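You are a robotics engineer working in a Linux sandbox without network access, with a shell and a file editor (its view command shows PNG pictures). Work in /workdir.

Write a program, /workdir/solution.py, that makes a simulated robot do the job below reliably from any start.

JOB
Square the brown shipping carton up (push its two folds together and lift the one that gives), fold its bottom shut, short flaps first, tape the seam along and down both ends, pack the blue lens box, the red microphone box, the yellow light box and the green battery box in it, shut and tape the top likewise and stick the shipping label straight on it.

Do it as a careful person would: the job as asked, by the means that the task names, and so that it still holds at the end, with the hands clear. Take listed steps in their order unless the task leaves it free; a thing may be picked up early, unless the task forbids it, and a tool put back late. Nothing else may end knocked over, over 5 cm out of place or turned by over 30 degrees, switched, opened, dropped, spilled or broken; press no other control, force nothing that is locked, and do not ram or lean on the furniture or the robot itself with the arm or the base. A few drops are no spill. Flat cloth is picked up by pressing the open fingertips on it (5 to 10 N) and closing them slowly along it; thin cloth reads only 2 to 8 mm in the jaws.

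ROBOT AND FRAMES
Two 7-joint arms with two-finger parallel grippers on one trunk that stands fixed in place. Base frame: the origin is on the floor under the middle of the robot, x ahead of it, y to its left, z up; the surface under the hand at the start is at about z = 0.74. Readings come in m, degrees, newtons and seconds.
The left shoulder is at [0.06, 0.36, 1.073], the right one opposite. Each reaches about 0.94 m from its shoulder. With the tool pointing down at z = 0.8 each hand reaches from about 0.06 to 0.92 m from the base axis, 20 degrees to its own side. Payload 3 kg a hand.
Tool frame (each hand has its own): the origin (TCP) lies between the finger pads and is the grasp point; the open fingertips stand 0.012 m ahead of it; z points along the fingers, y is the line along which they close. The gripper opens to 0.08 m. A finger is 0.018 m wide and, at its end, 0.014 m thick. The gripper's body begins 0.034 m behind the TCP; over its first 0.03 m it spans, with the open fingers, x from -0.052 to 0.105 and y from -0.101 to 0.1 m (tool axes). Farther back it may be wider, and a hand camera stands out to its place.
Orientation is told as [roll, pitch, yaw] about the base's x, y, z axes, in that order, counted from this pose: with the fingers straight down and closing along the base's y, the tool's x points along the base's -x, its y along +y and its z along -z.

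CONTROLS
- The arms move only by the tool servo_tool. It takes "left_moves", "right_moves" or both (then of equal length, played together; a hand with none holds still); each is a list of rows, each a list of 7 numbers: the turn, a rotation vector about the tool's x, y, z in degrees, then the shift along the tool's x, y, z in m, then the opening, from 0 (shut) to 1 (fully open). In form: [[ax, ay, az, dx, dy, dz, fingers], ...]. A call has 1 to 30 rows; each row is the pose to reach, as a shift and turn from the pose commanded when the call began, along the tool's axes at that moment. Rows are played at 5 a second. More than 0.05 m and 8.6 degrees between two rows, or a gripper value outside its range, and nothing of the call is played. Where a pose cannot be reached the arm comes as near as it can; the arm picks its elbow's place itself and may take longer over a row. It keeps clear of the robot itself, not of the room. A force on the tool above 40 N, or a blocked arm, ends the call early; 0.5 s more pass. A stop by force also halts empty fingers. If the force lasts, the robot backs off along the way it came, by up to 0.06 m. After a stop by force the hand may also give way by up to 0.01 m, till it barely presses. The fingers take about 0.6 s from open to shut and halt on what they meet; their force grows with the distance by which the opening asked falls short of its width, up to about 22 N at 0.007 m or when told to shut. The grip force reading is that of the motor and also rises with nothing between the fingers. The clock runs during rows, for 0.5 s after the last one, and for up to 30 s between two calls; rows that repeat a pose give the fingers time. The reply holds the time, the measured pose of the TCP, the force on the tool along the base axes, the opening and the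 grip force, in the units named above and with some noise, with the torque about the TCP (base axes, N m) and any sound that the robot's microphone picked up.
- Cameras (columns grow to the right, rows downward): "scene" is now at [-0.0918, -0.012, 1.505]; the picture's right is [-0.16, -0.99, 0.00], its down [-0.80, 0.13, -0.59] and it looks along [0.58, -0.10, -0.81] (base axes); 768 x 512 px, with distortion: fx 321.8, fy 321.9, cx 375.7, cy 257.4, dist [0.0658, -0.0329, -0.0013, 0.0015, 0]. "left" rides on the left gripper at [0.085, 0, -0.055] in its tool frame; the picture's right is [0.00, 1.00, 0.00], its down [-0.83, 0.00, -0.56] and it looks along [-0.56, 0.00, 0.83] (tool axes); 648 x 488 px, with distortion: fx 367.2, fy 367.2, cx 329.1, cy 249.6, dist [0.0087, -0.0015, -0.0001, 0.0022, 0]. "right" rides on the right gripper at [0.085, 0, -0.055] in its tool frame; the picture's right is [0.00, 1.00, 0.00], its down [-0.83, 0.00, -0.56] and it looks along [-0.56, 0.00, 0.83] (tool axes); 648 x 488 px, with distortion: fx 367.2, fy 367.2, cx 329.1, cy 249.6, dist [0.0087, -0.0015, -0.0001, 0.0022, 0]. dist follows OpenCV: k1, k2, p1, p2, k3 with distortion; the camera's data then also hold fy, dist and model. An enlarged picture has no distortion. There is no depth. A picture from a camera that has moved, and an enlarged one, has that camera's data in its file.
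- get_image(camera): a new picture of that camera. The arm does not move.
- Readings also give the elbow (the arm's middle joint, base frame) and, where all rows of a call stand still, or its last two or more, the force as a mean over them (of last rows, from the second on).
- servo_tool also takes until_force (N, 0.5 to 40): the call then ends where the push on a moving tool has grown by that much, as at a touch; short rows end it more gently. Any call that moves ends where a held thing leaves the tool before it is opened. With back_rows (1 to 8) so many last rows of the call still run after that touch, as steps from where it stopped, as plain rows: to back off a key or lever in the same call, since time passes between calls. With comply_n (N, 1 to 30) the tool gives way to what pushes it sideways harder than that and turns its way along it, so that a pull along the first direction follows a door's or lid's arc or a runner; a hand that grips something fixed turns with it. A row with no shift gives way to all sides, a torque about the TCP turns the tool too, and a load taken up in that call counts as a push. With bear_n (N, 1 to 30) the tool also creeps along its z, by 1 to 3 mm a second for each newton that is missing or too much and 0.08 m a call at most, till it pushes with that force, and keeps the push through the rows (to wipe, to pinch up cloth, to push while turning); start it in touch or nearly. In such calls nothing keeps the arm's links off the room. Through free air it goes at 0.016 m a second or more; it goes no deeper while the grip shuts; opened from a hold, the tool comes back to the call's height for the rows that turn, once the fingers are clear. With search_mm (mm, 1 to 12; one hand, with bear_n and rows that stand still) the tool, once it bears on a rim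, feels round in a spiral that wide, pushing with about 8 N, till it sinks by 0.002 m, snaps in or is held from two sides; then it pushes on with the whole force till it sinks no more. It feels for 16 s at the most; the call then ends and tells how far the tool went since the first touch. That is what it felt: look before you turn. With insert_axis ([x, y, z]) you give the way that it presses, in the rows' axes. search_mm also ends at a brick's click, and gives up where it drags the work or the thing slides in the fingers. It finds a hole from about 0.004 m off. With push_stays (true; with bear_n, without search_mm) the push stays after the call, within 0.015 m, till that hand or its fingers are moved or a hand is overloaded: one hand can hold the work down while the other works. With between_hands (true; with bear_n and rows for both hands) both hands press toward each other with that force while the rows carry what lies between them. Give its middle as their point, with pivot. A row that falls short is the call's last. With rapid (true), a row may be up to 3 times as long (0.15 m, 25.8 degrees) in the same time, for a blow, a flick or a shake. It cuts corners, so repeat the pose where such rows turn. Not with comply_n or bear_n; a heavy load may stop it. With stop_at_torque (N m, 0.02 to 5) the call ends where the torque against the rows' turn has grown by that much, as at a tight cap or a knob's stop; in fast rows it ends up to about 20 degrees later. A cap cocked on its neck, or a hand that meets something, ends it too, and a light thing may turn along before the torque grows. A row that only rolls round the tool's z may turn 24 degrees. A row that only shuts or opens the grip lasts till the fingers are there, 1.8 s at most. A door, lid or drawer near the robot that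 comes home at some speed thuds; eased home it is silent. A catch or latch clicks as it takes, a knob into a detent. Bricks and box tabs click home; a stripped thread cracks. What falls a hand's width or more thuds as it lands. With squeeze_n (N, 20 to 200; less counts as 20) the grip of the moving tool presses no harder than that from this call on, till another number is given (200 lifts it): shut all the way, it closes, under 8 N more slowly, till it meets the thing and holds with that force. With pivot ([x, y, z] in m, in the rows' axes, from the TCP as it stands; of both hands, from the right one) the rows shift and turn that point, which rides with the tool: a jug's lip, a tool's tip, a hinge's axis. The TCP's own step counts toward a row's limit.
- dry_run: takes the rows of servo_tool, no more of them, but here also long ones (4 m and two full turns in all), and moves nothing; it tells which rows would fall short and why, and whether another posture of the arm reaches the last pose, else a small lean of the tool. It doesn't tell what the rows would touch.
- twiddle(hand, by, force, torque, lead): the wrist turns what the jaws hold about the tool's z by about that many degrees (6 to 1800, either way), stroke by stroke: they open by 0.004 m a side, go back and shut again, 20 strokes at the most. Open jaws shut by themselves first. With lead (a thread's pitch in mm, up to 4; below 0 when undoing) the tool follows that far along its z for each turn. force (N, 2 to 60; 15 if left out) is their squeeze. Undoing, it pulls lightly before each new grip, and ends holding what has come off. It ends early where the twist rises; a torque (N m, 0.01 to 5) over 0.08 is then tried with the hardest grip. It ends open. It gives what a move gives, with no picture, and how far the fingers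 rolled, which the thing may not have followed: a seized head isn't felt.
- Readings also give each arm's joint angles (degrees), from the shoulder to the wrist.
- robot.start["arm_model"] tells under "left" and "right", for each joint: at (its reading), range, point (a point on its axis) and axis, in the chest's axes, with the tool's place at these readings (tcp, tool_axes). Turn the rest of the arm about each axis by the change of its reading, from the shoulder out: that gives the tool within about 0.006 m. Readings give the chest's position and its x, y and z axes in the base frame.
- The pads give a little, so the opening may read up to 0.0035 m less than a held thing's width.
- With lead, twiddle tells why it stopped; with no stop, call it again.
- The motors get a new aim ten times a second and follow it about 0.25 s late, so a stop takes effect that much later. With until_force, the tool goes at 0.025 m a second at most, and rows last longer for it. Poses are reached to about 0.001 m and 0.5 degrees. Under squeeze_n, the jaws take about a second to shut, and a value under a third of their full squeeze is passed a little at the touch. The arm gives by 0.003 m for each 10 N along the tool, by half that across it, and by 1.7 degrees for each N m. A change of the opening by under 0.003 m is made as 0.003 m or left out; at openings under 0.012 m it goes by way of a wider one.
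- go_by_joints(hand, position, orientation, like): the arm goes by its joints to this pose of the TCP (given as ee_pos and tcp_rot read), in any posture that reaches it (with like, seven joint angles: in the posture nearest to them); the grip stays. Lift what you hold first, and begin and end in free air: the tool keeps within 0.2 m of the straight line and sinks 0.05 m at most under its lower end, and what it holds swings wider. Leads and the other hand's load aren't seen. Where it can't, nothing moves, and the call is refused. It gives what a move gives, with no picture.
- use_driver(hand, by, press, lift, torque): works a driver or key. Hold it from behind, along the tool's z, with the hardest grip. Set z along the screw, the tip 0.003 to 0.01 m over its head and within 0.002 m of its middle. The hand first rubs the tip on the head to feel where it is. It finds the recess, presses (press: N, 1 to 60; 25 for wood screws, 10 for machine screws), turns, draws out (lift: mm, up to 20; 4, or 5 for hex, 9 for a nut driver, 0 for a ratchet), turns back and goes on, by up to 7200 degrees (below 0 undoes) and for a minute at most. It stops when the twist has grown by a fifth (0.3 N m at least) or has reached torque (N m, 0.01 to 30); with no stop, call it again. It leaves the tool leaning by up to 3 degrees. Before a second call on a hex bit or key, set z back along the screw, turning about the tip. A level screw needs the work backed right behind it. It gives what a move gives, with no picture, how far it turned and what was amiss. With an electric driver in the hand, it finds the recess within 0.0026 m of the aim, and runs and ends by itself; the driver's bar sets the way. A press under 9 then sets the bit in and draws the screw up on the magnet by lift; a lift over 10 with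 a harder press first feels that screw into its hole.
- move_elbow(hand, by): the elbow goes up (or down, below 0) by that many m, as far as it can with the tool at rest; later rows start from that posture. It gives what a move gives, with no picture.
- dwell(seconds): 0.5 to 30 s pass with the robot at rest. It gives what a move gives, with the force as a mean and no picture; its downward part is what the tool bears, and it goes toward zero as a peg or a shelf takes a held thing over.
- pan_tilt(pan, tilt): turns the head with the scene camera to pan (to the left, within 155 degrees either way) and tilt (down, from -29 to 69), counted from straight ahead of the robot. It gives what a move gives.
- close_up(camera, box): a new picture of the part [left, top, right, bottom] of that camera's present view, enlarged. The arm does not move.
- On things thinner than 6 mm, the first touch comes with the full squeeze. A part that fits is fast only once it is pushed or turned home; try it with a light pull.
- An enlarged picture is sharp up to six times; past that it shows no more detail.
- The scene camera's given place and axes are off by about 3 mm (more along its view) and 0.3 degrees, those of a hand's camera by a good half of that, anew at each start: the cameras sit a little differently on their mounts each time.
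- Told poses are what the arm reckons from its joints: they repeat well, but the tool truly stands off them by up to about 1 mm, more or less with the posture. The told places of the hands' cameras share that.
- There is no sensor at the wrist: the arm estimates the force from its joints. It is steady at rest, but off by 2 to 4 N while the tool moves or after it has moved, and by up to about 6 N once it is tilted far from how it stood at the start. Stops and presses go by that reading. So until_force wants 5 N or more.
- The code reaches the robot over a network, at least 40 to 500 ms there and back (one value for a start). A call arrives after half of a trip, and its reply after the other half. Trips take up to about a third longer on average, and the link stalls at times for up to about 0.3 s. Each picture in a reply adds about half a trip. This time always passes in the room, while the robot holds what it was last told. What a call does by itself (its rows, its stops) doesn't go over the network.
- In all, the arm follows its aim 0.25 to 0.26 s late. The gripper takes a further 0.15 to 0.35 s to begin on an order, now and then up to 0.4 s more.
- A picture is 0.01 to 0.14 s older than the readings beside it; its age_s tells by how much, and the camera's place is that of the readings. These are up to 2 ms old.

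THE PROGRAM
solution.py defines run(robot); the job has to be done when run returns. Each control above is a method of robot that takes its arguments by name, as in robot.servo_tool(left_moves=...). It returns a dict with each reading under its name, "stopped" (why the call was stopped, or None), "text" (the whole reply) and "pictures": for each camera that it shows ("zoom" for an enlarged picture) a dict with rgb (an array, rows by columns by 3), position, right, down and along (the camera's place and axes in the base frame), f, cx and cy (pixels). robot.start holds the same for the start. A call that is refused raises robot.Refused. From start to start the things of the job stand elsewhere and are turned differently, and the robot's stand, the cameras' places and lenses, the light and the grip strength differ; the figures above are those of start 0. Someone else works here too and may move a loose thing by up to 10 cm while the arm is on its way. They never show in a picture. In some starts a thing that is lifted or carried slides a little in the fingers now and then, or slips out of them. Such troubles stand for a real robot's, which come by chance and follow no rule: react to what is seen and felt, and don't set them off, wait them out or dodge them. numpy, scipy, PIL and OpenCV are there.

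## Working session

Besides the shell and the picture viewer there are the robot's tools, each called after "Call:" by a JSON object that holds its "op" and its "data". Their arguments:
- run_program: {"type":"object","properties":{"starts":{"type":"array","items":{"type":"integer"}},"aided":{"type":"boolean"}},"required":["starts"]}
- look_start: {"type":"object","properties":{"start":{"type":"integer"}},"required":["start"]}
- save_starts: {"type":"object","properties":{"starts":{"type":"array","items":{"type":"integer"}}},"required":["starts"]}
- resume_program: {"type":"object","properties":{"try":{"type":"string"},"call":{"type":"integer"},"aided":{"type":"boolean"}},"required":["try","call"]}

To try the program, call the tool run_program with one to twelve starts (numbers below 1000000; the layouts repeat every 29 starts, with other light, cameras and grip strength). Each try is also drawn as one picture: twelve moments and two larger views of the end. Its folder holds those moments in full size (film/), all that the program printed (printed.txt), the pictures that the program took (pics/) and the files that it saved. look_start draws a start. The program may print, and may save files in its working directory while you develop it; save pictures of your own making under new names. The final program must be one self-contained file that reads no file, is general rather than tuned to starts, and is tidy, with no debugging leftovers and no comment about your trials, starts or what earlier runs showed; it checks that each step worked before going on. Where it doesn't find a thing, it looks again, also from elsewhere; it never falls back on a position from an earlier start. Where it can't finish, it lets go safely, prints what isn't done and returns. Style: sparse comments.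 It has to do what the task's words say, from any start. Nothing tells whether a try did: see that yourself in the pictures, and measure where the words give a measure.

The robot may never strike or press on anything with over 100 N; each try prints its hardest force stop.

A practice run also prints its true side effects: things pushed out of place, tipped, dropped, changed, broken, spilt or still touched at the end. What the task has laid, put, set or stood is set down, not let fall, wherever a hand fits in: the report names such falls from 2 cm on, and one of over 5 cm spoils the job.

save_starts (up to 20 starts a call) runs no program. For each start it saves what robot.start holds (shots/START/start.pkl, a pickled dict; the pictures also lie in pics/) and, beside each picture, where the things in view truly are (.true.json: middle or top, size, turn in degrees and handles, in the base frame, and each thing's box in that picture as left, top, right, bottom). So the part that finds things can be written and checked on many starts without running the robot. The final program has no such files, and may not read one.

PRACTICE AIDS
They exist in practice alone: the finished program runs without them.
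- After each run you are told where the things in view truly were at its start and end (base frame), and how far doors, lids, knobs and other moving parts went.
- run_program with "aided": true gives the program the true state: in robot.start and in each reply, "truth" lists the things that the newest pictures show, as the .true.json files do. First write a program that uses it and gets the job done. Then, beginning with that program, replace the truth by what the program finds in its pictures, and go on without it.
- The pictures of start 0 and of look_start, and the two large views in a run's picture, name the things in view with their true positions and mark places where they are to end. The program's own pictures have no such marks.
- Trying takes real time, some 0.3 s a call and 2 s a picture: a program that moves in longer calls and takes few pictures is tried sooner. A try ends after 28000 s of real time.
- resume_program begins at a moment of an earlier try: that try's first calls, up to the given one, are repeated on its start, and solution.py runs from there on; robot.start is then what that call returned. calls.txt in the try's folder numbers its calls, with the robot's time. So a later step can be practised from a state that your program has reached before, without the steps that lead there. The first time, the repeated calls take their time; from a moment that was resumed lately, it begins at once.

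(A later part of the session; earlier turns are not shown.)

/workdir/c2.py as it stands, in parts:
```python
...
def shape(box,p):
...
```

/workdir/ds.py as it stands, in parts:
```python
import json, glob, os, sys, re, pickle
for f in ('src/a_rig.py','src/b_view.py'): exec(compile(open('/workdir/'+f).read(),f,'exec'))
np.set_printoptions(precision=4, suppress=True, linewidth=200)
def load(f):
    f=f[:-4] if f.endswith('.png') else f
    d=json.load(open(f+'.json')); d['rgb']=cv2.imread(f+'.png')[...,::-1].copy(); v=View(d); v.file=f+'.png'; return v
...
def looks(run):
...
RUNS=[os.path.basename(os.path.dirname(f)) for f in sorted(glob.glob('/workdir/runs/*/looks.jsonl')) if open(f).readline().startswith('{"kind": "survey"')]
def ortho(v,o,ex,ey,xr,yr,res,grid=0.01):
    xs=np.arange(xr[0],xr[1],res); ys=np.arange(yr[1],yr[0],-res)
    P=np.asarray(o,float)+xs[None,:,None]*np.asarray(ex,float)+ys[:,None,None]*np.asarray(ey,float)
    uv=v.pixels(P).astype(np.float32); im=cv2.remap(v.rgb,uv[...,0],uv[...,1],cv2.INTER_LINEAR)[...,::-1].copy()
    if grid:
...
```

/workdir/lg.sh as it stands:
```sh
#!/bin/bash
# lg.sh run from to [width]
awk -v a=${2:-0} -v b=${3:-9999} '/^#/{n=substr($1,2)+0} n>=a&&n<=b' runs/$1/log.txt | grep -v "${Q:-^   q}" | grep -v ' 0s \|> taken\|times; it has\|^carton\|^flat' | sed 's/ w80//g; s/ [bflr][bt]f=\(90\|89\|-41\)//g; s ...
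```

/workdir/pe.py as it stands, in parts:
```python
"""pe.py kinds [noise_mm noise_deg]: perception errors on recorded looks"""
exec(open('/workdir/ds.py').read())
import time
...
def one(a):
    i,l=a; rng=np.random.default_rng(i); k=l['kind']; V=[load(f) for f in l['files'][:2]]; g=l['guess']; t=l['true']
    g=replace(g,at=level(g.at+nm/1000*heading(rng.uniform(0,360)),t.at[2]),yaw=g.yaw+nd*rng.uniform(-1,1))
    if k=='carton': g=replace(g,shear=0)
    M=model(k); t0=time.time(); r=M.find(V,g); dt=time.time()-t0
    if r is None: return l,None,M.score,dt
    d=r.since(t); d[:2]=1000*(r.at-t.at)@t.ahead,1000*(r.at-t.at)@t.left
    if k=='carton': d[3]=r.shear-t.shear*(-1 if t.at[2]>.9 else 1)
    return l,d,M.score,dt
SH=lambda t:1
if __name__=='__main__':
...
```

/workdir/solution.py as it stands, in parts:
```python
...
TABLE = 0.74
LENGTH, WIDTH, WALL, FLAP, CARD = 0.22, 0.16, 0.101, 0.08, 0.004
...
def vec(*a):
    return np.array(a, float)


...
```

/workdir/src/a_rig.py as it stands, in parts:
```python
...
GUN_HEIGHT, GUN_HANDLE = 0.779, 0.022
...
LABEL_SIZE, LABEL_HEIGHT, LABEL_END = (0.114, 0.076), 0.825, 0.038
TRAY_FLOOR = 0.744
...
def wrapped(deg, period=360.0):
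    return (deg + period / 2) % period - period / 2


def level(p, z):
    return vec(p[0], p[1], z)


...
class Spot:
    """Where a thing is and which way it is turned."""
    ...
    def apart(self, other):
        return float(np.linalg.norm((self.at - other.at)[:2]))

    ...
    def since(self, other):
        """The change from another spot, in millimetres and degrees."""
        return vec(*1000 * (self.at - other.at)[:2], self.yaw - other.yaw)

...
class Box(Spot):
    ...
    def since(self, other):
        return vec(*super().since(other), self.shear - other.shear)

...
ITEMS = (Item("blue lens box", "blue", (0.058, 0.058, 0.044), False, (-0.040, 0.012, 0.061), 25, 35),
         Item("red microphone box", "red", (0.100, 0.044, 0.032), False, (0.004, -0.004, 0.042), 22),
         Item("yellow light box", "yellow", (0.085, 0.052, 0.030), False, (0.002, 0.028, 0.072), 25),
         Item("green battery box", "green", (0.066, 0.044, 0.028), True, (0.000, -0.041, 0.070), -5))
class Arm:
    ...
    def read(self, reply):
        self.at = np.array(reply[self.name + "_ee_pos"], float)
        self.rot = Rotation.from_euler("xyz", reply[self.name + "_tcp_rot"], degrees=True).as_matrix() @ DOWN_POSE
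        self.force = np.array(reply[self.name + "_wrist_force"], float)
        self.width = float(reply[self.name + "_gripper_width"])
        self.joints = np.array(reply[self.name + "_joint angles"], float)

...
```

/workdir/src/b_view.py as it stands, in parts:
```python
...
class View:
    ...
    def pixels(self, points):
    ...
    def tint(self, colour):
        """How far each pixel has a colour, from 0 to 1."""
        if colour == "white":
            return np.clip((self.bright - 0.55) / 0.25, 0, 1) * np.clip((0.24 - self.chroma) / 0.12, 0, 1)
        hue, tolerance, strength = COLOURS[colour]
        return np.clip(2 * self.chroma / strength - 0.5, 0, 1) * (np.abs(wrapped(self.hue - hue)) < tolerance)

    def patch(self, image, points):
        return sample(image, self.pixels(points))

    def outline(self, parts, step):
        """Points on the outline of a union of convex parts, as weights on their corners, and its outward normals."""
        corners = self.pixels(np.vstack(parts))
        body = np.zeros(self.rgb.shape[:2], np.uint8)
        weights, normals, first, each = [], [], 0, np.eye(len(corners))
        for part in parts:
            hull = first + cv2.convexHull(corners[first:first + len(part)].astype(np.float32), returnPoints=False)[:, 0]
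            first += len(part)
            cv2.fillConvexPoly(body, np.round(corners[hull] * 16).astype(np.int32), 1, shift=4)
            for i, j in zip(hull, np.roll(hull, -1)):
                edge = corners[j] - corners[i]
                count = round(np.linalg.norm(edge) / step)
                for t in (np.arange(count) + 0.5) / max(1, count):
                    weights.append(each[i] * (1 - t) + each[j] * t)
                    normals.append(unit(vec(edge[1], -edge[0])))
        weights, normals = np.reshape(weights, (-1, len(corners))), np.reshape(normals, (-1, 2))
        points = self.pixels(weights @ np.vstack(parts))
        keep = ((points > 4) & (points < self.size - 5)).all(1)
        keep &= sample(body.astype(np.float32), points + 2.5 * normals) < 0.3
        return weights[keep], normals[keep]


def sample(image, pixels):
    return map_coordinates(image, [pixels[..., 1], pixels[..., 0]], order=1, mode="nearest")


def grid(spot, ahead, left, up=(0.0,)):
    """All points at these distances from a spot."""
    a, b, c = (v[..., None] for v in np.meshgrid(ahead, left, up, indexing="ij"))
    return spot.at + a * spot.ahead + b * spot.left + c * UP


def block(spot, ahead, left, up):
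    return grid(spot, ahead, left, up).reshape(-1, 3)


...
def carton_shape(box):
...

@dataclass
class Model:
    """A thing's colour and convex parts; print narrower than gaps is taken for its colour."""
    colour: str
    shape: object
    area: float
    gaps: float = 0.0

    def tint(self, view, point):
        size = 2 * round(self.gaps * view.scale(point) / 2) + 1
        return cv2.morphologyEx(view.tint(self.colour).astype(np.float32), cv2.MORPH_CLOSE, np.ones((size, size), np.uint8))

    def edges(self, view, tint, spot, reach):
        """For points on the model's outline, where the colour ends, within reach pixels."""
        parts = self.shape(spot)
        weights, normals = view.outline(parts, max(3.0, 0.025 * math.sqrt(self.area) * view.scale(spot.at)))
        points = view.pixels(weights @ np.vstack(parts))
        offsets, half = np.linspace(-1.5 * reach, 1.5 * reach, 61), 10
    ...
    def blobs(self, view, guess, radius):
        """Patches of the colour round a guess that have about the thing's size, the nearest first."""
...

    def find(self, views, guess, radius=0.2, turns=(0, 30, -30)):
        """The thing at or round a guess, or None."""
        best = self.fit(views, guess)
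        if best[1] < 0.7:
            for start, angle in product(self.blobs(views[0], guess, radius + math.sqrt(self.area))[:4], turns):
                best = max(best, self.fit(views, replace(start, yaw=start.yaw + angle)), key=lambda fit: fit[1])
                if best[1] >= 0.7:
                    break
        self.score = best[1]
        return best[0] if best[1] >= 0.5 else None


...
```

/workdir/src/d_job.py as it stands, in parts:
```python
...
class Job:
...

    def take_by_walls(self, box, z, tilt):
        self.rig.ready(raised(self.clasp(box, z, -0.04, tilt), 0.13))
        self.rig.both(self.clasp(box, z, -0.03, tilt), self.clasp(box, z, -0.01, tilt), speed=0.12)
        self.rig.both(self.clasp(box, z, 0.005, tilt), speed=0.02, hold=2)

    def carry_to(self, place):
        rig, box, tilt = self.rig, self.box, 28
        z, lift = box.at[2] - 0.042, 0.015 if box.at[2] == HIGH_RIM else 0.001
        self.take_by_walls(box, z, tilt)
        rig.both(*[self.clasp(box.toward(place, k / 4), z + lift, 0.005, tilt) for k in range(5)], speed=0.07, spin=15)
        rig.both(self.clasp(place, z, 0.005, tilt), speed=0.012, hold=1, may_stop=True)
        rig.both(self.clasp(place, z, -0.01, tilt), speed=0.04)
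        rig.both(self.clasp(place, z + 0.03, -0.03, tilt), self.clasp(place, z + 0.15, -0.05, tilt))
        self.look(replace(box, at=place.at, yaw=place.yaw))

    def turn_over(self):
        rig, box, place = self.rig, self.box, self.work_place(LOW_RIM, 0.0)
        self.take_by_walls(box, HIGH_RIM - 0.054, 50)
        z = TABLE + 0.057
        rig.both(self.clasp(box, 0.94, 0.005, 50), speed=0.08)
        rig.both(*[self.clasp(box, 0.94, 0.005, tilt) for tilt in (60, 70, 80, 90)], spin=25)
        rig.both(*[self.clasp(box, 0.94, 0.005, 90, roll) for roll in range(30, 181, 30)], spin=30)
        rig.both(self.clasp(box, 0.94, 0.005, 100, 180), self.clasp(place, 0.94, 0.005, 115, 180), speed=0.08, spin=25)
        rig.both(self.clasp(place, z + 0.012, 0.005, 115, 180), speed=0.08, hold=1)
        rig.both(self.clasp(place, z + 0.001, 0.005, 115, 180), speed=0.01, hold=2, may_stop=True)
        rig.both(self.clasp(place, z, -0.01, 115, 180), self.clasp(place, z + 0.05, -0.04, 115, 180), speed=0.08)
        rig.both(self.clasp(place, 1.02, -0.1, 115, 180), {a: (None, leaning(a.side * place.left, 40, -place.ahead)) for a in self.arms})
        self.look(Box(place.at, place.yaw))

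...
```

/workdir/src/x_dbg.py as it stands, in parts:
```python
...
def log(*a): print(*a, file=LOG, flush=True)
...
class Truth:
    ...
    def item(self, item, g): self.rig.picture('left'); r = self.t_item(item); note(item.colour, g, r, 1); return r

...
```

View /workdir/v/a.png

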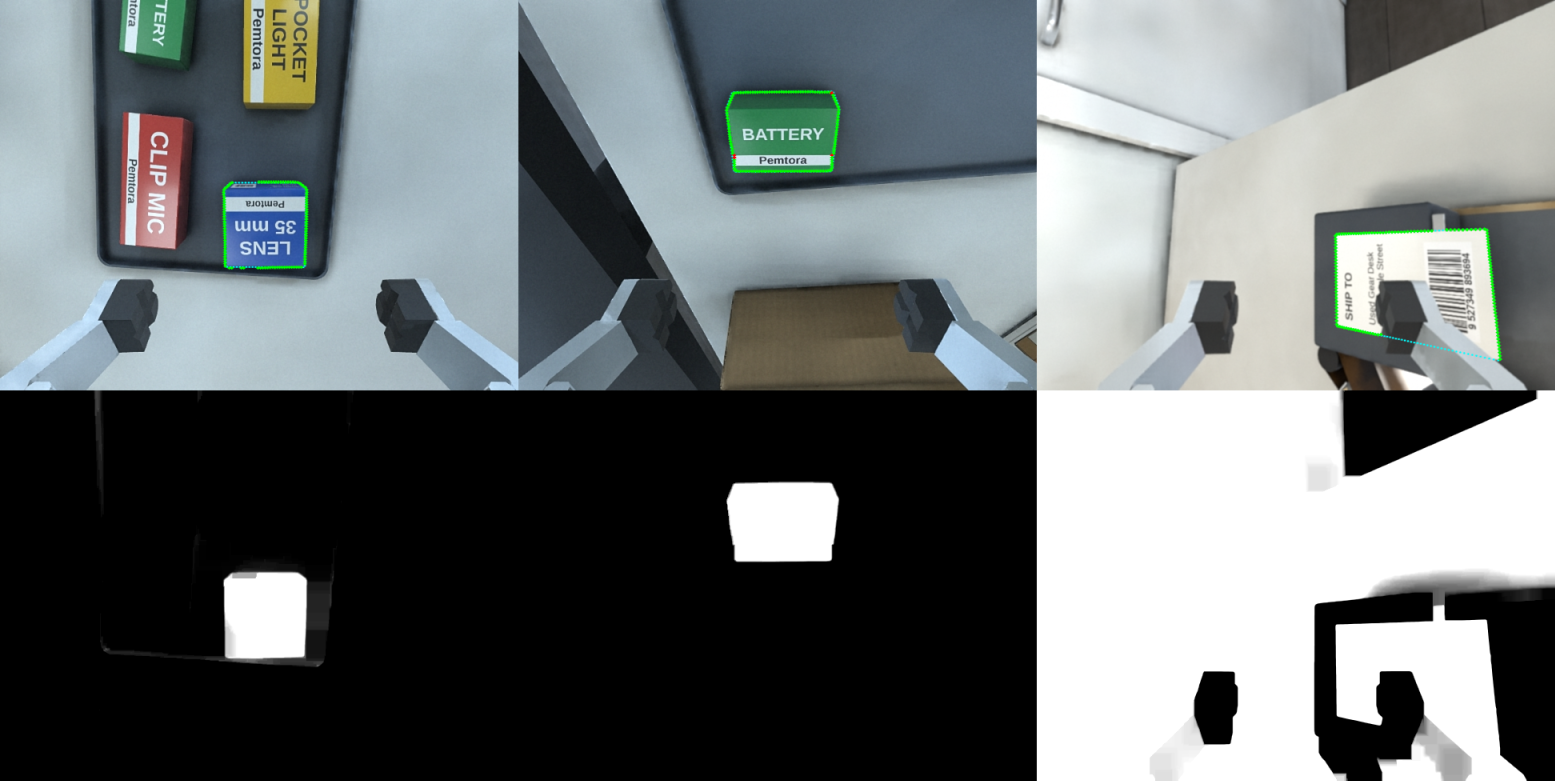

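```bash
cd /workdir; for r in 046_start34 046_start35 046_start47 046_start30; do echo $r; ./lg.sh $r | grep -E "take_by_walls|turn_over|carry_to" | sed 's/L\[[^]]*\]//; s/R\[[^]]*\]//' | awk '{printf "%s %s %s | ", $3,$4,$5}' | sed 's/take_by_walls/tw/g; s/turn_over/to/g; s/carry_to/c/g' | cut -c1-900; echo; done; ./lg.sh 046_start34 | grep -E "square_up|stand_up" | sed 's/L\[[^]]*\]//; s/R\[[^]]*\]//' | cut -c1-90; ls -la --time-style=full-iso runs/046*/log.txt runs/045*/log.txt | cut -c30-
```

```text
046_start34
tw:540 F[-3,4,-1] F[2,0,0] | tw:541 F[-3,3,-1] F[1,0,0] | tw:542 F[-7,11,-3] F[7,-8,-1] | c:548 F[-2,11,-1] F[2,-8,-1] | c:549 F[-3,15,-2] F[1,-9,1] | c:550 F[-3,3,-2] F[1,2,0] | c:551 F[-2,4,-1] F[2,1,0] | tw:540 F[-4,2,-1] F[3,2,1] | tw:541 F[-1,3,-1] F[4,1,0] | tw:542 F[-4,14,0] F[2,-8,1] | to:558 F[-3,12,-2] F[2,-9,1] | to:559 F[-4,14,-1] F[4,-8,0] | to:560 F[-6,14,-2] F[4,-9,-1] | to:561 F[-6,14,-1] F[3,-7,-1] | to:562 F[-3,12,-2] F[2,-7,0] | to:563 F[-3,13,-2] F[3,-8,0] | to:564 F[-5,5,-2] F[3,1,0] | to:565 F[-3,6,0] F[3,1,1] | tw:540 F[-3,4,0] F[2,0,1] | tw:541 F[-4,4,-2] F[2,0,0] | tw:542 F[-3,13,-1] F[2,-10,0] | c:548 F[-3,13,-2] F[2,-11,1] | c:549 F[-6,14,0] F[2,-10,2] | c:550 F[-1,4,-1] F[2,2,1] | c:551 F[-3,4,0] F[2,1,1] | 

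046_start35
tw:540 F[1,2,1] F[-1,1,2] | tw:540 F[1,2,1] F[-2,0,1] | tw:541 F[1,3,0] F[-2,-1,3] | tw:542 F[-4,12,0] F[3,-9,1] | c:548 F[0,11,0] F[1,-8,3] | c:549 F[0,11,2] F[-2,-10,1] | c:550 F[0,0,1] F[-1,0,1] | c:551 F[1,1,-1] F[0,1,-1] | tw:540 F[2,1,1] F[2,0,0] | tw:541 F[2,2,-1] F[-1,0,-1] | tw:542 F[0,11,0] F[1,-10,3] | to:558 F[1,12,-2] F[-1,-8,0] | to:559 F[1,11,-1] F[1,-10,-2] | to:560 F[-1,13,0] F[2,-11,-1] | to:561 F[1,11,-1] F[0,-9,0] | to:562 F[0,10,1] F[2,-7,1] | to:563 F[1,10,5] F[0,-8,1] | to:564 F[0,2,0] F[1,1,0] | to:565 F[1,2,1] F[-1,0,0] | tw:540 F[1,2,2] F[-1,0,0] | tw:541 F[2,2,0] F[-1,1,0] | tw:542 F[0,11,1] F[-1,-9,0] | c:548 F[0,9,2] F[0,-11,2] | c:549 F[0,9,2] F[0,-11,1] | c:550 F[1,0,1] F[-1,0,1] | c:551 F[1,1,0] F[0,1,0] | 

046_start47
tw:540 F[1,-1,1] F[-1,-1,-1] | tw:541 F[-2,1,1] F[0,-1,-1] | tw:542 F[-6,12,2] F[5,-13,-1] | c:548 F[0,12,0] F[1,-13,-2] | c:549 F[-1,12,0] F[0,-11,0] | c:550 F[-2,-1,2] F[0,1,0] | c:551 F[-2,-1,0] F[0,0,-1] | tw:540 F[1,2,0] F[-2,-1,-1] | tw:540 F[0,1,0] F[-2,-2,0] | tw:541 F[0,0,0] F[-1,-1,-1] | tw:542 F[0,10,1] F[-2,-12,-1] | to:558 F[-1,12,0] F[-2,-11,-1] | to:559 F[1,11,-2] F[-2,-12,-2] | to:560 F[0,14,0] F[-1,-14,-2] | to:561 F[1,13,-1] F[0,-11,0] | to:562 F[1,10,-1] F[-2,-11,-2] | to:563 F[1,10,2] F[-1,-11,0] | to:564 F[0,0,0] F[0,0,-3] | to:565 F[-2,0,0] F[1,0,0] | tw:540 F[0,0,1] F[-1,-2,0] | tw:541 F[-2,-1,2] F[2,0,-2] | tw:542 F[-2,10,2] F[1,-10,-2] | c:548 F[-1,9,-2] F[1,-15,-2] | c:549 F[0,9,1] F[0,-16,1] | c:550 F[1,-2,0] F[0,-1,0] | c:551 F[-1,-1,1] F[-1,-2,-3] | 

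046_start30
tw:540 F[0,0,-1] q4!8 | tw:541 F[1,-1,0] F[1,-2,2] | tw:542 F[-5,10,0] F[6,-11,1] | c:548 F[1,12,0] F[1,-12,1] | c:549 F[-1,11,-2] F[0,-10,4] | c:550 F[1,0,0] F[1,1,1] | c:551 F[0,0,-1] F[1,-1,3] | tw:540 F[-1,0,0] F[-1,0,1] | tw:541 F[-1,-1,1] F[-1,-1,0] | tw:542 F[0,12,-2] F[0,-13,3] | to:558 F[0,12,-2] F[-1,-12,0] | to:559 F[0,10,-2] F[0,-12,2] | to:560 F[0,11,-2] F[1,-13,1] | to:561 F[1,11,-2] F[1,-12,1] | to:562 F[-1,10,-1] F[1,-10,2] | to:563 F[2,2,0] F[0,-4,2] | 

#5 7s square_up:406  F[-4,1,0]  F[1,1,0]  
#15 18s square_up:406  F[-1,2,0]  F[0,1,0]  
#16 19s square_up:406  F[0,2,1]  F[1,0,0]  
#20 21s square_up:414  F[-2,4,-1] w48  F[1,0,0] w48  
#21 23s square_up:415  F[0,2,0] w48  F[0,1,0] w48  
#22 25s square_up:418  F[-2,21,2] w48  F[0,-19,2] w48  
#23 26s square_up:418  F[-1,27,2] w48  F[2,-24,3] w48  
#24 29s square_up:423  F[-2,26,-1] w48  F[1,-23,0] w48  C[.602,.05,.751] y-90 t5 lw=6
#25 31s square_up:424  F[-2,14,0] w48  F[0,-15,-2] w48  C[.603,.05,.77] y-90 t15 lw=16
#26 33s square_up:425  F[-1,6,-2] w48  F[1,-3,-2] w48  C[.602,.046,.839] y-90 t15 lw=33
#27 36s stand_up:437  F[-3,5,-2] w48  F[3,-1,0] w48  C[.56,.035,.901] y-90 t20 lw=48
#28 39s stand_up:438  F[-5,8,-1] w48  F[3,-2,0] w48  C[.56,.035,.897] y-90 t21 lw=50
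#29 42s stand_up:439  F[-6,9,-2] w48  F[5,-2,-1] w48  C[.514,.032,.94] y-113 t90 lw=54
#30 46s stand_up:440  F[-2,15,1] w48  F[-1,-7,0] w48  C[.489,.008,.898] y-166 t90 lw=135
#31 48s stand_up:442  F[-6,6,-1] w48  F[3,1,1] w48  C[.497,.021,.871] y-163 t90 lw=121
#32 50s stand_up:443  F[-6,6,1] w48  F[4,2,-1] w48  C[.518,.036,.871] y-154 t90 lw=92
#33 52s stand_up:444  F[-6,6,0] w48  F[4,3,-1] w48  lw=92
1 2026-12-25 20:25:07.417143176 +0000 runs/045_start50/log.txt
0 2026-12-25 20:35:39.151568130 +0000 runs/046_start30/log.txt
5 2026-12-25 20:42:30.319587787 +0000 runs/046_start34/log.txt
4 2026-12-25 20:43:46.707591438 +0000 runs/046_start35/log.txt
4 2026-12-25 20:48:09.469974902 +0000 runs/046_start47/log.txt
```

```bash
cd /workdir; ./lg.sh 046_start34 | grep -E "tape:|roll:|heard|_gun" | sed 's/L\[[^]]*\]//' | cut -c1-130 | head -60; cat runs/046_start34/printed.txt | head; cat dev/truth.py
```

```text
#67 104s take_gun:575  F[-4,2,-1] R[.656,-.34,.929] F[0,2,-1] w48  bbf=44 board[.69,-.385,.745] y-90 t0 fbf=43 feeder[.776,-.447,.
#70 105s take_gun:577  F[-2,3,-2] R[.656,-.34,.829] F[0,1,0] w48  bbf=44 fbf=43 lbf=92 rbf=93
#71 107s take_gun:578  F[-2,3,-1] R[.656,-.34,.779] F[1,1,0] w48  bbf=44 fbf=43 lbf=92 rbf=93
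#72 109s take_gun:579  F[-2,3,-1] R[.656,-.34,.779] F[0,1,0] w22  bbf=44 fbf=43 lbf=92 rbf=93
#73 110s take_gun:580  F[-1,2,-1] R[.656,-.34,.808] F[1,-1,-5] w22  bbf=44 fbf=43 gun[.689,-.322,.808] y0 t0 lbf=92 rbf=93
#74 112s take_gun:581  F[-1,2,0] R[.656,-.34,1.079] F[2,-1,-4] w22  bbf=44 fbf=43 gun[.689,-.322,1.079] y0 t0 lbf=92 rbf=93
#75 118s tape:605  F[0,2,0] w68 R[.759,.03,1.184] F[4,0,-4] w22  bbf=44 fbf=43 gun[.766,.03,1.147] y179 t90 lbf=92 rbf=93
#76 120s tape:606  F[1,2,-1] w68 R[.759,.03,1.184] F[3,1,-4] w22  bbf=44 fbf=43 lbf=92 rbf=93
#77 121s tape:607  F[-3,1,9] w68 R[.758,.03,1.184] F[3,0,-5] w22  bbf=77 fbf=78 lbf=92 rbf=93
#78 123s tape:607  F[-3,4,10] w67 R[.759,.03,1.184] F[2,-1,-4] w22  bbf=88 lbf=92 rbf=93
#79 124s tape:607  F[-1,3,11] w67 R[.758,.03,1.184] F[2,0,-4] w22  lbf=92 rbf=93
#80 125s tape:607  F[-1,4,15] w67 R[.758,.03,1.184] F[2,-1,-4] w22  lbf=92 rbf=93
#81 127s tape:609  F[-1,2,15] w67 R[.758,.03,1.037] F[4,2,-3] w22  gun[.765,.03,1.0] y179 t90 lbf=92 rbf=93
#82 129s tape:610  F[-4,3,16] w67 R[.743,.029,1.038] F[10,1,-4] w22  gun[.751,.029,1.001] y179 t90 lbf=92 rbf=93
   > heard: rip
#83 133s tape:611  F[-1,2,16] w67 R[.708,.03,1.102] F[4,2,1] w22  gun[.719,.031,1.066] y176 t91 lbf=92 rbf=93
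   > heard: rip, rip
#84 136s tape:612  F[-1,2,16] w67 R[.611,.03,1.11] F[5,0,3] w22  gun[.628,.03,1.076] y176 t90 lbf=92 rbf=93
   > heard: rip, rip
#85 141s tape:613  F[-1,2,-1] R[.611,.03,1.11] F[4,1,4] w22  gun[.628,.03,1.076] y171 t90 lbf=92 rbf=93
#86 142s tape:615  F[-3,3,-1] R[.611,.03,1.11] F[4,1,4] w22  lbf=92 rbf=93
#87 144s tape:615  F[-7,2,8] R[.611,.03,1.11] F[4,1,4] w22  lbf=92 rbf=93
#88 145s tape:615  F[-9,2,14] R[.611,.03,1.11] F[4,1,4] w22  lbf=92 rbf=93
#89 151s tape:616  F[-8,1,15] R[.341,.029,1.086] F[3,0,3] w22  gun[.376,.029,1.073] y0 t90 lbf=92 rbf=93
   > heard: rip, rip, rip, rip
#90 157s tape:617  F[-2,3,12] R[.282,.03,.986] F[-1,2,-3] w22 q4!9  C[.545,.113,.871] y-180 t90 gun[.319,.03,.984] y0 t90 lbf=92 r
   > heard: rip, rip
#91 160s tape:620  F[-2,3,12] R[.326,.03,1.025] F[-1,0,-5] w22  gun[.361,.03,1.011] y0 t90 lbf=92 rbf=93
   > heard: snap
#92 162s tape:623  F[-1,1,14] R[.359,.03,1.159] F[3,1,-6] w22  gun[.388,.029,1.135] y0 t90 lbf=92 rbf=93
#93 164s tape:624  F[-1,3,0] R[.359,.03,1.158] F[3,0,-5] w22  lbf=92 rbf=93
#94 166s tape:625  F[-2,4,0] R[.572,.03,1.191] F[4,2,-4] w22  gun[.589,.03,1.157] y-140 t90 lbf=92 rbf=93
#95 173s return_gun:585  F[-2,2,0] R[.657,-.339,.809] F[1,0,-4] w22  gun[.69,-.322,.809] y0 t1 lbf=92 rbf=93
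#96 174s return_gun:586  F[-1,2,0] R[.656,-.34,.78] F[2,1,-2] w22  gun[.69,-.322,.779] y0 t0 lbf=92 rbf=93
#97 176s return_gun:587  F[-1,2,0] R[.657,-.34,.779] F[2,1,1] w48  lbf=92 rbf=93
#98 178s return_gun:588  F[0,2,0] R[.656,-.339,1.029] F[2,0,-1] w48  lbf=92 rbf=93
#210 379s take_gun:575  F[-2,3,-1] R[.657,-.34,.929] F[1,0,0] w48  btf=42 ftf=42 ltf=88 rtf=88
#213 380s take_gun:577  F[-4,3,-1] R[.657,-.34,.83] F[1,0,0] w48  btf=42 ftf=42 ltf=88 rtf=88
#214 382s take_gun:578  F[-2,2,-2] R[.656,-.34,.779] F[2,0,-1] w48  btf=42 ftf=42 ltf=88 rtf=88
#215 384s take_gun:579  F[-2,2,-1] R[.656,-.34,.779] F[0,0,2] w22  btf=42 ftf=42 ltf=88 rtf=88
#216 385s take_gun:580  F[-3,2,-1] R[.656,-.34,.809] F[1,1,-4] w22  btf=42 ftf=42 gun[.69,-.322,.809] y0 t1 ltf=88 rtf=88
#217 388s take_gun:581  F[-1,2,0] R[.656,-.34,1.079] F[1,1,-5] w22  btf=42 ftf=42 gun[.69,-.322,1.079] y0 t1 ltf=88 rtf=88
#218 393s tape:605  F[-2,0,-1] w68 R[.76,.03,1.105] F[4,1,-4] w22  btf=42 ftf=42 gun[.767,.03,1.068] y179 t90 ltf=88 rtf=88
#219 395s tape:606  F[-1,3,-2] w68 R[.759,.03,1.106] F[4,1,-4] w22  btf=42 ftf=42 ltf=88 rtf=88
#220 397s tape:607  F[1,1,7] w68 R[.759,.03,1.105] F[5,1,-4] w22  btf=77 ftf=77
#221 398s tape:607  F[-2,4,10] w67 R[.759,.03,1.105] F[5,1,-4] w22  btf=87 ftf=87
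#222 399s tape:607  F[-2,3,11] w67 R[.759,.03,1.105] F[5,2,-4] w22 
#223 402s tape:609  F[-2,3,9] w67 R[.759,.03,.959] F[4,0,-4] w22  gun[.766,.03,.921] y179 t90 leaflet[1.038,.034,.873] y-77 t0
#224 404s tape:610  F[-2,3,10] w67 R[.744,.029,.959] F[9,2,-5] w22  gun[.752,.029,.922] y178 t90
   > heard: rip
#225 407s tape:611  F[-2,3,8] w67 R[.709,.029,1.024] F[7,1,3] w22  gun[.72,.03,.988] y179 t90
   > heard: rip, rip
#226 411s tape:612  F[-2,3,8] w67 R[.613,.03,1.031] F[4,1,3] w22  gun[.629,.031,.997] y167 t90
   > heard: rip, rip
#227 415s tape:613  F[-3,3,-2] R[.613,.03,1.031] F[4,1,4] w22 
#228 416s tape:615  F[-3,4,-1] R[.613,.03,1.031] F[5,1,3] w22  gun[.629,.031,.997] y171 t90
#229 418s tape:615  F[-3,4,10] R[.612,.03,1.031] F[5,1,3] w22  gun[.629,.031,.997] y169 t90
#230 419s tape:615  F[-5,4,15] R[.612,.03,1.031] F[5,1,3] w22 
#231 425s tape:616  F[-5,4,15] R[.341,.03,1.007] F[5,3,2] w22  gun[.377,.03,.994] y0 t90
   > heard: rip, rip, rip, rip
The carton is packed, taped and labelled.
Eyes = Truth
```

```bash
cd /workdir; cp src/d_job.py dev/d_job_v1.py; cp src/x_dbg.py dev/x_dbg_v1.py; python3 - <<'E'
s=open('src/b_view.py').read()
s=s.replace('''    def outline(self, parts, step):
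        """Points on the outline of a union of convex parts, as weights on their corners, and its outward normals."""
        corners = self.pixels(np.vstack(parts))
        body = np.zeros(self.rgb.shape[:2], np.uint8)
        weights, normals, first, each = [], [], 0, np.eye(len(corners))
        for part in parts:
            hull = first + cv2.convexHull(corners[first:first + len(part)].astype(np.float32), returnPoints=False)[:, 0]
            first += len(part)
            cv2.fillConvexPoly(body, np.round(corners[hull] * 16).astype(np.int32), 1, shift=4)
''','''    def silhouette(self, parts):
        body = np.zeros(self.hue.shape, np.float32)
        for part in parts:
            cv2.fillConvexPoly(body, cv2.convexHull(np.round(self.pixels(part) * 16).astype(np.int32)), 1, shift=4)
        return body

    def outline(self, parts, step):
        """Points on the outline of a union of convex parts, as weights on their corners, and its outward normals."""
        corners = self.pixels(np.vstack(parts))
        weights, normals, first, each = [], [], 0, np.eye(len(corners))
        for part in parts:
            hull = first + cv2.convexHull(corners[first:first + len(part)].astype(np.float32), returnPoints=False)[:, 0]
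            first += len(part)
''').replace("sample(body.astype(np.float32), points","sample(self.silhouette(parts), points")
a=s.index('@dataclass\nclass Model')
s=s[:a]+'''def with_flaps(views, box):
    """The carton with each flap at the angle that best fills the card's colour in the pictures."""
    gains = [2 * view.tint("card") - 1 for view in views]
    for i in range(4):
        options = [replace(box, flaps=(*box.flaps[:i], angle, *box.flaps[i + 1:])) for angle in (box.flaps[i], *range(-60, 91, 6))]
        cover = [sum((gain * view.silhouette(carton_shape(option))).sum() for view, gain in zip(views, gains))
                 - 12 * abs(option.flaps[i] - box.flaps[i]) for option in options]
        box = options[np.argmax(cover)]
    return box


'''+s[a:]
a=s.index('    def find(self')
s=s[:a]+'''    def find(self, views, guess, radius=0.2):
        """The thing at or round a guess, or None."""
        best = self.fit(views, guess)
        if best[1] < 0.8:
            for start, angle in product(self.blobs(views[0], guess, radius + math.sqrt(self.area))[:4], (0, 30, -30, 60, -60, 90)):
                best = max(best, self.fit(views, replace(start, yaw=start.yaw + angle)), key=lambda fit: fit[1] - fit[0].apart(guess) / 4)
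                if best[1] >= 0.8:
                    break
        self.score = best[1]
        return replace(best[0], yaw=wrapped(best[0].yaw, self.period)) if best[1] >= 0.55 else None


class CartonModel(Model):
    def fit(self, views, guess):
        return super().fit(views, with_flaps(views, super().fit(views, guess)[0]))


def item_model(item):
    length, width, _ = item.size
    return Model(item.name, item.colour, lambda spot: [block(spot, *map(both_ways, item.size))], length * width, 0.016, 90 if length == width else 180)


FLAT = Model("flat carton", "card", flat_shape, 0.1)
CARTON = CartonModel("carton", "card", carton_shape, 0.06)
GUN = Model("tape gun", "red", gun_shape, 0.005, period=360)
LABEL = Model("label", "white", label_shape, 0.0087, 0.012)


def backstop(view, bench):
    """How far ahead the bench is free: the foot of the leaflet lies just under its lowest drawing."""
    ahead = np.arange(0.13, 0.36, 0.003)
    brown = (view.patch(view.tint("card"), grid(bench, ahead, np.arange(-0.2, 0.2, 0.003))[:, :, 0]) > 0.5).sum(1) > 2
    brown[:np.argmin(brown)] = False
    return bench.at[0] + (ahead[np.argmax(brown)] - 0.025 if brown.any() else 0.3)


def is_taped(view, box, end):
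    """Whether tape, which is more strongly coloured than card, covers half the seam and runs down that end."""
    def covered(ahead, up):
        seam, beside = (view.patch(view.chroma, grid(box, end * ahead, left, up)) for left in ((-0.014, -0.007, 0.007, 0.014), (-0.06, -0.045, 0.045, 0.06)))
        return (np.median(seam, 1) > 1.3 * np.median(beside, 1)).mean()

    return covered(np.arange(0, LENGTH / 2 - 0.005, 0.004), (0.002,)), covered(vec((LENGTH + CARD) / 2), -np.arange(0.01, 0.042, 0.004))


def is_packed(views, box, item):
    points = grid(box, np.arange(-0.1, 0.1, 0.003), np.arange(-0.07, 0.07, 0.003), (TABLE + item.place[2] - box.at[2],))
    return max(view.patch(view.tint(item.colour), points).sum() for view in views) * 0.003 ** 2 > 0.2 * item.size[0] * item.size[1]
'''
s=s.replace('''    """A thing's colour and convex parts; print narrower than gaps is taken for its colour."""
    colour: str
    shape: object
    area: float
    gaps: float = 0.0
''','''    """A thing's colour and convex parts; print narrower than gaps is taken for its colour."""
    name: str
    colour: str
    shape: object
    area: float
    gaps: float = 0.0
    period: float = 180.0
''')
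open('src/b_view.py','w').write(s)
s=open('pe.py').read()
s=s.replace("    return l,d,M.score,dt\nSH","    if k=='carton': d=np.r_[d,np.subtract(r.flaps,t.flaps)]\n    return l,d,M.score,dt\nSH")
s=s.replace("g=replace(g,shear=0)","g=replace(g,shear=0,flaps=(g.flaps if len(sys.argv)<5 else (0,0,0,0) if sys.argv[4]=='0' else (90,90,90,90)))")
open('pe.py','w').write(s)
E
python3 pe.py carton 10 5 | cut -c1-170 | tail; python3 pe.py carton 60 10 0 | cut -c1-170 | tail -14;  python3 pe.py flat,gun,label,blue,red,yellow,green 70 20 | cut -c1-150 | tail -20
```

```text
carton 0.92 0 0      n11 score 0.92/0.96 t0.3 mean [-0.3  0.3 -0.2  0.1  1.5  0.5 -0.1 -0. ] sd [0.8 0.5 1.  1.  2.7 1.7 0.1 0. ]
carton 0.92 0 90     n11 score 0.94/0.95 t0.3 mean [-0.6  0.1 -0.1  0.3 -0.1  0.   1.8  3. ] sd [1.  0.6 0.7 0.8 0.  0.  0.4 0.4]
carton 0.92 45 90    n22 score 0.89/0.93 t0.3 mean [-0.3  0.  -0.2  0.1  0.5  0.7 -2.5 -1.9] sd [0.8 0.8 0.2 1.1 1.3 1.  2.5 1.9]
carton 0.92 90 90    n11 score 0.84/0.85 t0.3 mean [-0.4  0.1  0.1  0.2 -3.6 -3.5 -3.  -1.8] sd [1.1 1.  0.2 1.  5.3 5.3 0.4 0.4]
carton 0.84 0 0      n10 score 0.85/0.93 t0.3 mean [-0.4  0.2 -0.3  0.1  1.6  0.6 -0.1 -0. ] sd [0.5 0.8 0.9 1.1 2.8 2.4 0.  0. ]
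carton 0.84 -45 0    n17 score 0.88/0.92 t0.3 mean [-0.5  0.2 -0.1 -0.1 -0.6 -0.6 -0.1 -0. ] sd [0.8 0.7 0.5 0.9 0.4 0.4 0.  0.1]
carton 0.84 45 90    n8 score 0.91/0.95 t0.3 mean [-0.3 -0.2 -0.2  0.3  0.8  0.6  0.2  0.2] sd [0.7 0.8 0.2 1.3 1.  0.9 0.1 0.2]
carton 0.84 90 90    n6 score 0.88/0.93 t0.3 mean [-0.6 -0.3 -0.1  0.  -4.1 -0.1  0.1  0.1] sd [0.5 0.9 0.3 1.  5.7 0.1 0.1 0.1]
carton 0.92 0 0      n11 score 0.92/0.96 t0.4 mean [-0.3  0.3 -0.2  0.1  1.5  0.5 -0.1 -0. ] sd [0.8 0.5 1.  1.  2.7 1.7 0.1 0. ]
carton 0.92 0 90     n11 score 0.89/0.95 t0.4 mean [ -0.5   0.1  -0.1   0.2   1.    0.5 -63.7 -61.5] sd [0.9 0.8 0.7 0.8 2.3 1.7 1.7 1.8]
carton 0.92 45 90    n22 score 0.77/0.84 t2.6 mean [ -0.4   0.2  -0.3   0.1   0.3  -1.1 -59.7 -55.8] sd [ 0.7  0.8  0.3  1.1  2.6  0.3 11.6 11.2]
carton 0.92 90 90    n11 score 0.73/0.81 t2.9 mean [ -0.3   0.    0.2   0.2 -27.6 -28.1 -19.9  -8.3] sd [ 1.1  1.   0.2  1.1  3.   2.9 20.2  1.9]
carton 0.84 0 0      n10 score 0.85/0.93 t0.4 mean [-0.4  0.2 -0.3  0.1  1.6  0.6 -0.1 -0. ] sd [0.5 0.8 1.  1.1 2.8 2.4 0.  0. ]
carton 0.84 -45 0    n17 score 0.84/0.91 t0.4 mean [-0.5  0.2 -0.1 -0.1  1.7 17.1 -0.1 -0. ] sd [ 0.8  0.8  0.6  0.9  9.8 21.5  0.   0.1]
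carton 0.84 45 90    n8 score 0.74/0.84 t2.3 mean [ -0.5  -0.   -0.3   0.3   0.2  -1.  -59.2 -54.7] sd [0.7 0.9 0.2 1.3 2.  0.4 7.2 7.9]
carton 0.84 90 90    n6 score 0.73/0.78 t2.6 mean [ -0.5  -0.3  -0.1   0.2 -25.2 -24.1 -38.9  -5.9] sd [ 0.6  1.   0.3  1.1  2.3  0.1 23.6  0.1]
BAD label 046_start35/pics/291_right.png None 0.26
flat                 n31 score 0.85/0.98 t0.1 mean [-0.3  0.7 -0. ] sd [1.1 0.8 0.3]
gun                  n16 score 0.92/0.93 t0.7 mean [-1.3  0.7  0.1] sd [1.5 1.9 0.2]
blue                 n8 score 0.59/0.67 t0.3 mean [-0.4 -0.2  0. ] sd [1.6 0.8 0.3]
red                  n8 score 0.98/1.00 t0.1 mean [-0.2  0.1  0.1] sd [1.8 1.  0.1]
yellow               n8 score 0.82/0.98 t0.1 mean [0.3 0.2 0.1] sd [1.1 1.  0.1]
green                n8 score 0.70/0.71 t0.3 mean [ 0.  -0.4  0.1] sd [1.9 0.8 0.1]
label                n3 score 0.78/0.78 t0.3 mean [-1.4  0.4  0.2] sd [0.7 0.6 0.1]
```

```bash
cd /workdir; cat > sv.py <<'E'
exec(open('/workdir/ds.py').read())
from multiprocessing import Pool
import time
def truth(run):
    st=open('/workdir/runs/%s/log.txt'%run).read(); m=re.search(r'backstop ([\d.]+)',st); return float(m.group(1)) if m else None
def one(l):
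    t0=time.time(); scene,wide=(load(f) for f in l['files']); t=l['true']; out=l['run']
    flat=FLAT.find([scene],Spot(vec(0.55,0,TABLE),0),0.5); out+=' flat %s %.0f %.2f'%(flat.at[:2].round(3),flat.yaw,FLAT.score)
    gun=GUN.find([wide],Spot(level(flat.at,GUN_HEIGHT)-vec(0,.3,0),0),0.3); e=(gun.at-t.at); out+=' gun %.0f %.0f %.1f %.2f'%(1000*(e@t.ahead+.0935),1000*(e@t.left-.106),gun.yaw-t.yaw,GUN.score)
    lab=LABEL.find([wide],Spot(level(gun.at+.09*gun.ahead-.11*gun.left,LABEL_HEIGHT),gun.yaw),0.15); out+=' label %s %.2f'%(lab.since(t).round(1),LABEL.score)
    bench=Spot(level(lab.at,TABLE)+.41*lab.left,lab.yaw)
    for it,(a,b) in zip(ITEMS,((.008,.784),(-.018,.696),(-.125,.786),(-.142,.696))):
        M=item_model(it); s=M.find([wide],Spot(level(bench.at+.33*bench.left,TRAY_FLOOR+it.size[2]/2),bench.yaw),0.3)
        out+=' %s '%it.colour[0]+('None' if s is None else '%.0f %.0f'%(1000*np.linalg.norm((s.at-t.at-a*t.ahead-b*t.left)[:2]),s.yaw-t.yaw))+' %.2f'%M.score
    return out+' back %.3f/%s %.1fs'%(backstop(wide,bench)-bench.at[0],truth(l['run']) and round(truth(l['run']),3),time.time()-t0)
L=list({l['run'][3:]:l for r in RUNS for l in looks(r) if l['kind']=='survey'}.values())
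with Pool(2) as P:
    for o in P.map(one,L): print(o)
E
python3 sv.py
```

```text
046_start30 flat [0.45 0.11] 7 0.99 gun -3 1 -0.2 0.94 label [-1.1 -0.8 -0.4] 0.91 b 2 3 0.98 r 2 -2 1.00 y 2 3 0.87 g 2 -5 0.84 back 0.165/0.177 0.6s
046_start34 flat [ 0.636 -0.027] -18 0.94 gun 10 -3 -0.4 0.87 label [13.  -6.1 -1. ] 0.90 b 15 3 0.92 r 15 -2 0.88 y 14 3 0.86 g 12 -5 0.88 back 0.177/0.21 0.5s
046_start35 flat [ 0.406 -0.085] -1 1.00 gun -1 3 0.5 0.95 label [2.7 2.8 0.6] 0.66 b 8 5 0.99 r 5 -1 0.86 y 6 4 0.87 g 5 -5 0.89 back 0.216/0.216 0.5s
041_start39 flat [ 0.432 -0.048] -23 0.96 gun -6 6 -0.1 0.91 label [-4.8  6.  -0.1] 0.86 b 7 4 0.99 r 6 -2 0.86 y 7 3 0.79 g 6 -5 0.89 back 0.210/0.219 0.8s
041_start49 flat [ 0.51  -0.096] 14 0.98 gun -3 1 -0.2 0.90 label [-1.3  0.  -0.2] 0.81 b 5 4 0.97 r 3 -2 0.86 y 4 3 0.85 g 3 -5 0.82 back 0.189/0.207 1.0s
042_start50 flat [0.598 0.014] -9 0.99 gun -2 3 0.3 0.93 label [-0.2  3.5  0.3] 0.64 b 6 4 1.00 r 4 -1 0.86 y 5 3 0.78 g 4 -5 0.85 back 0.159/0.159 0.6s
046_start47 flat [ 0.456 -0.016] 5 0.94 gun -1 11 0.4 0.92 label [ 2.3 10.9  0.3] 0.67 b 14 4 0.99 r 13 -1 0.86 y 13 3 0.87 g 11 -4 0.89 back 0.135/0.135 0.9s
```

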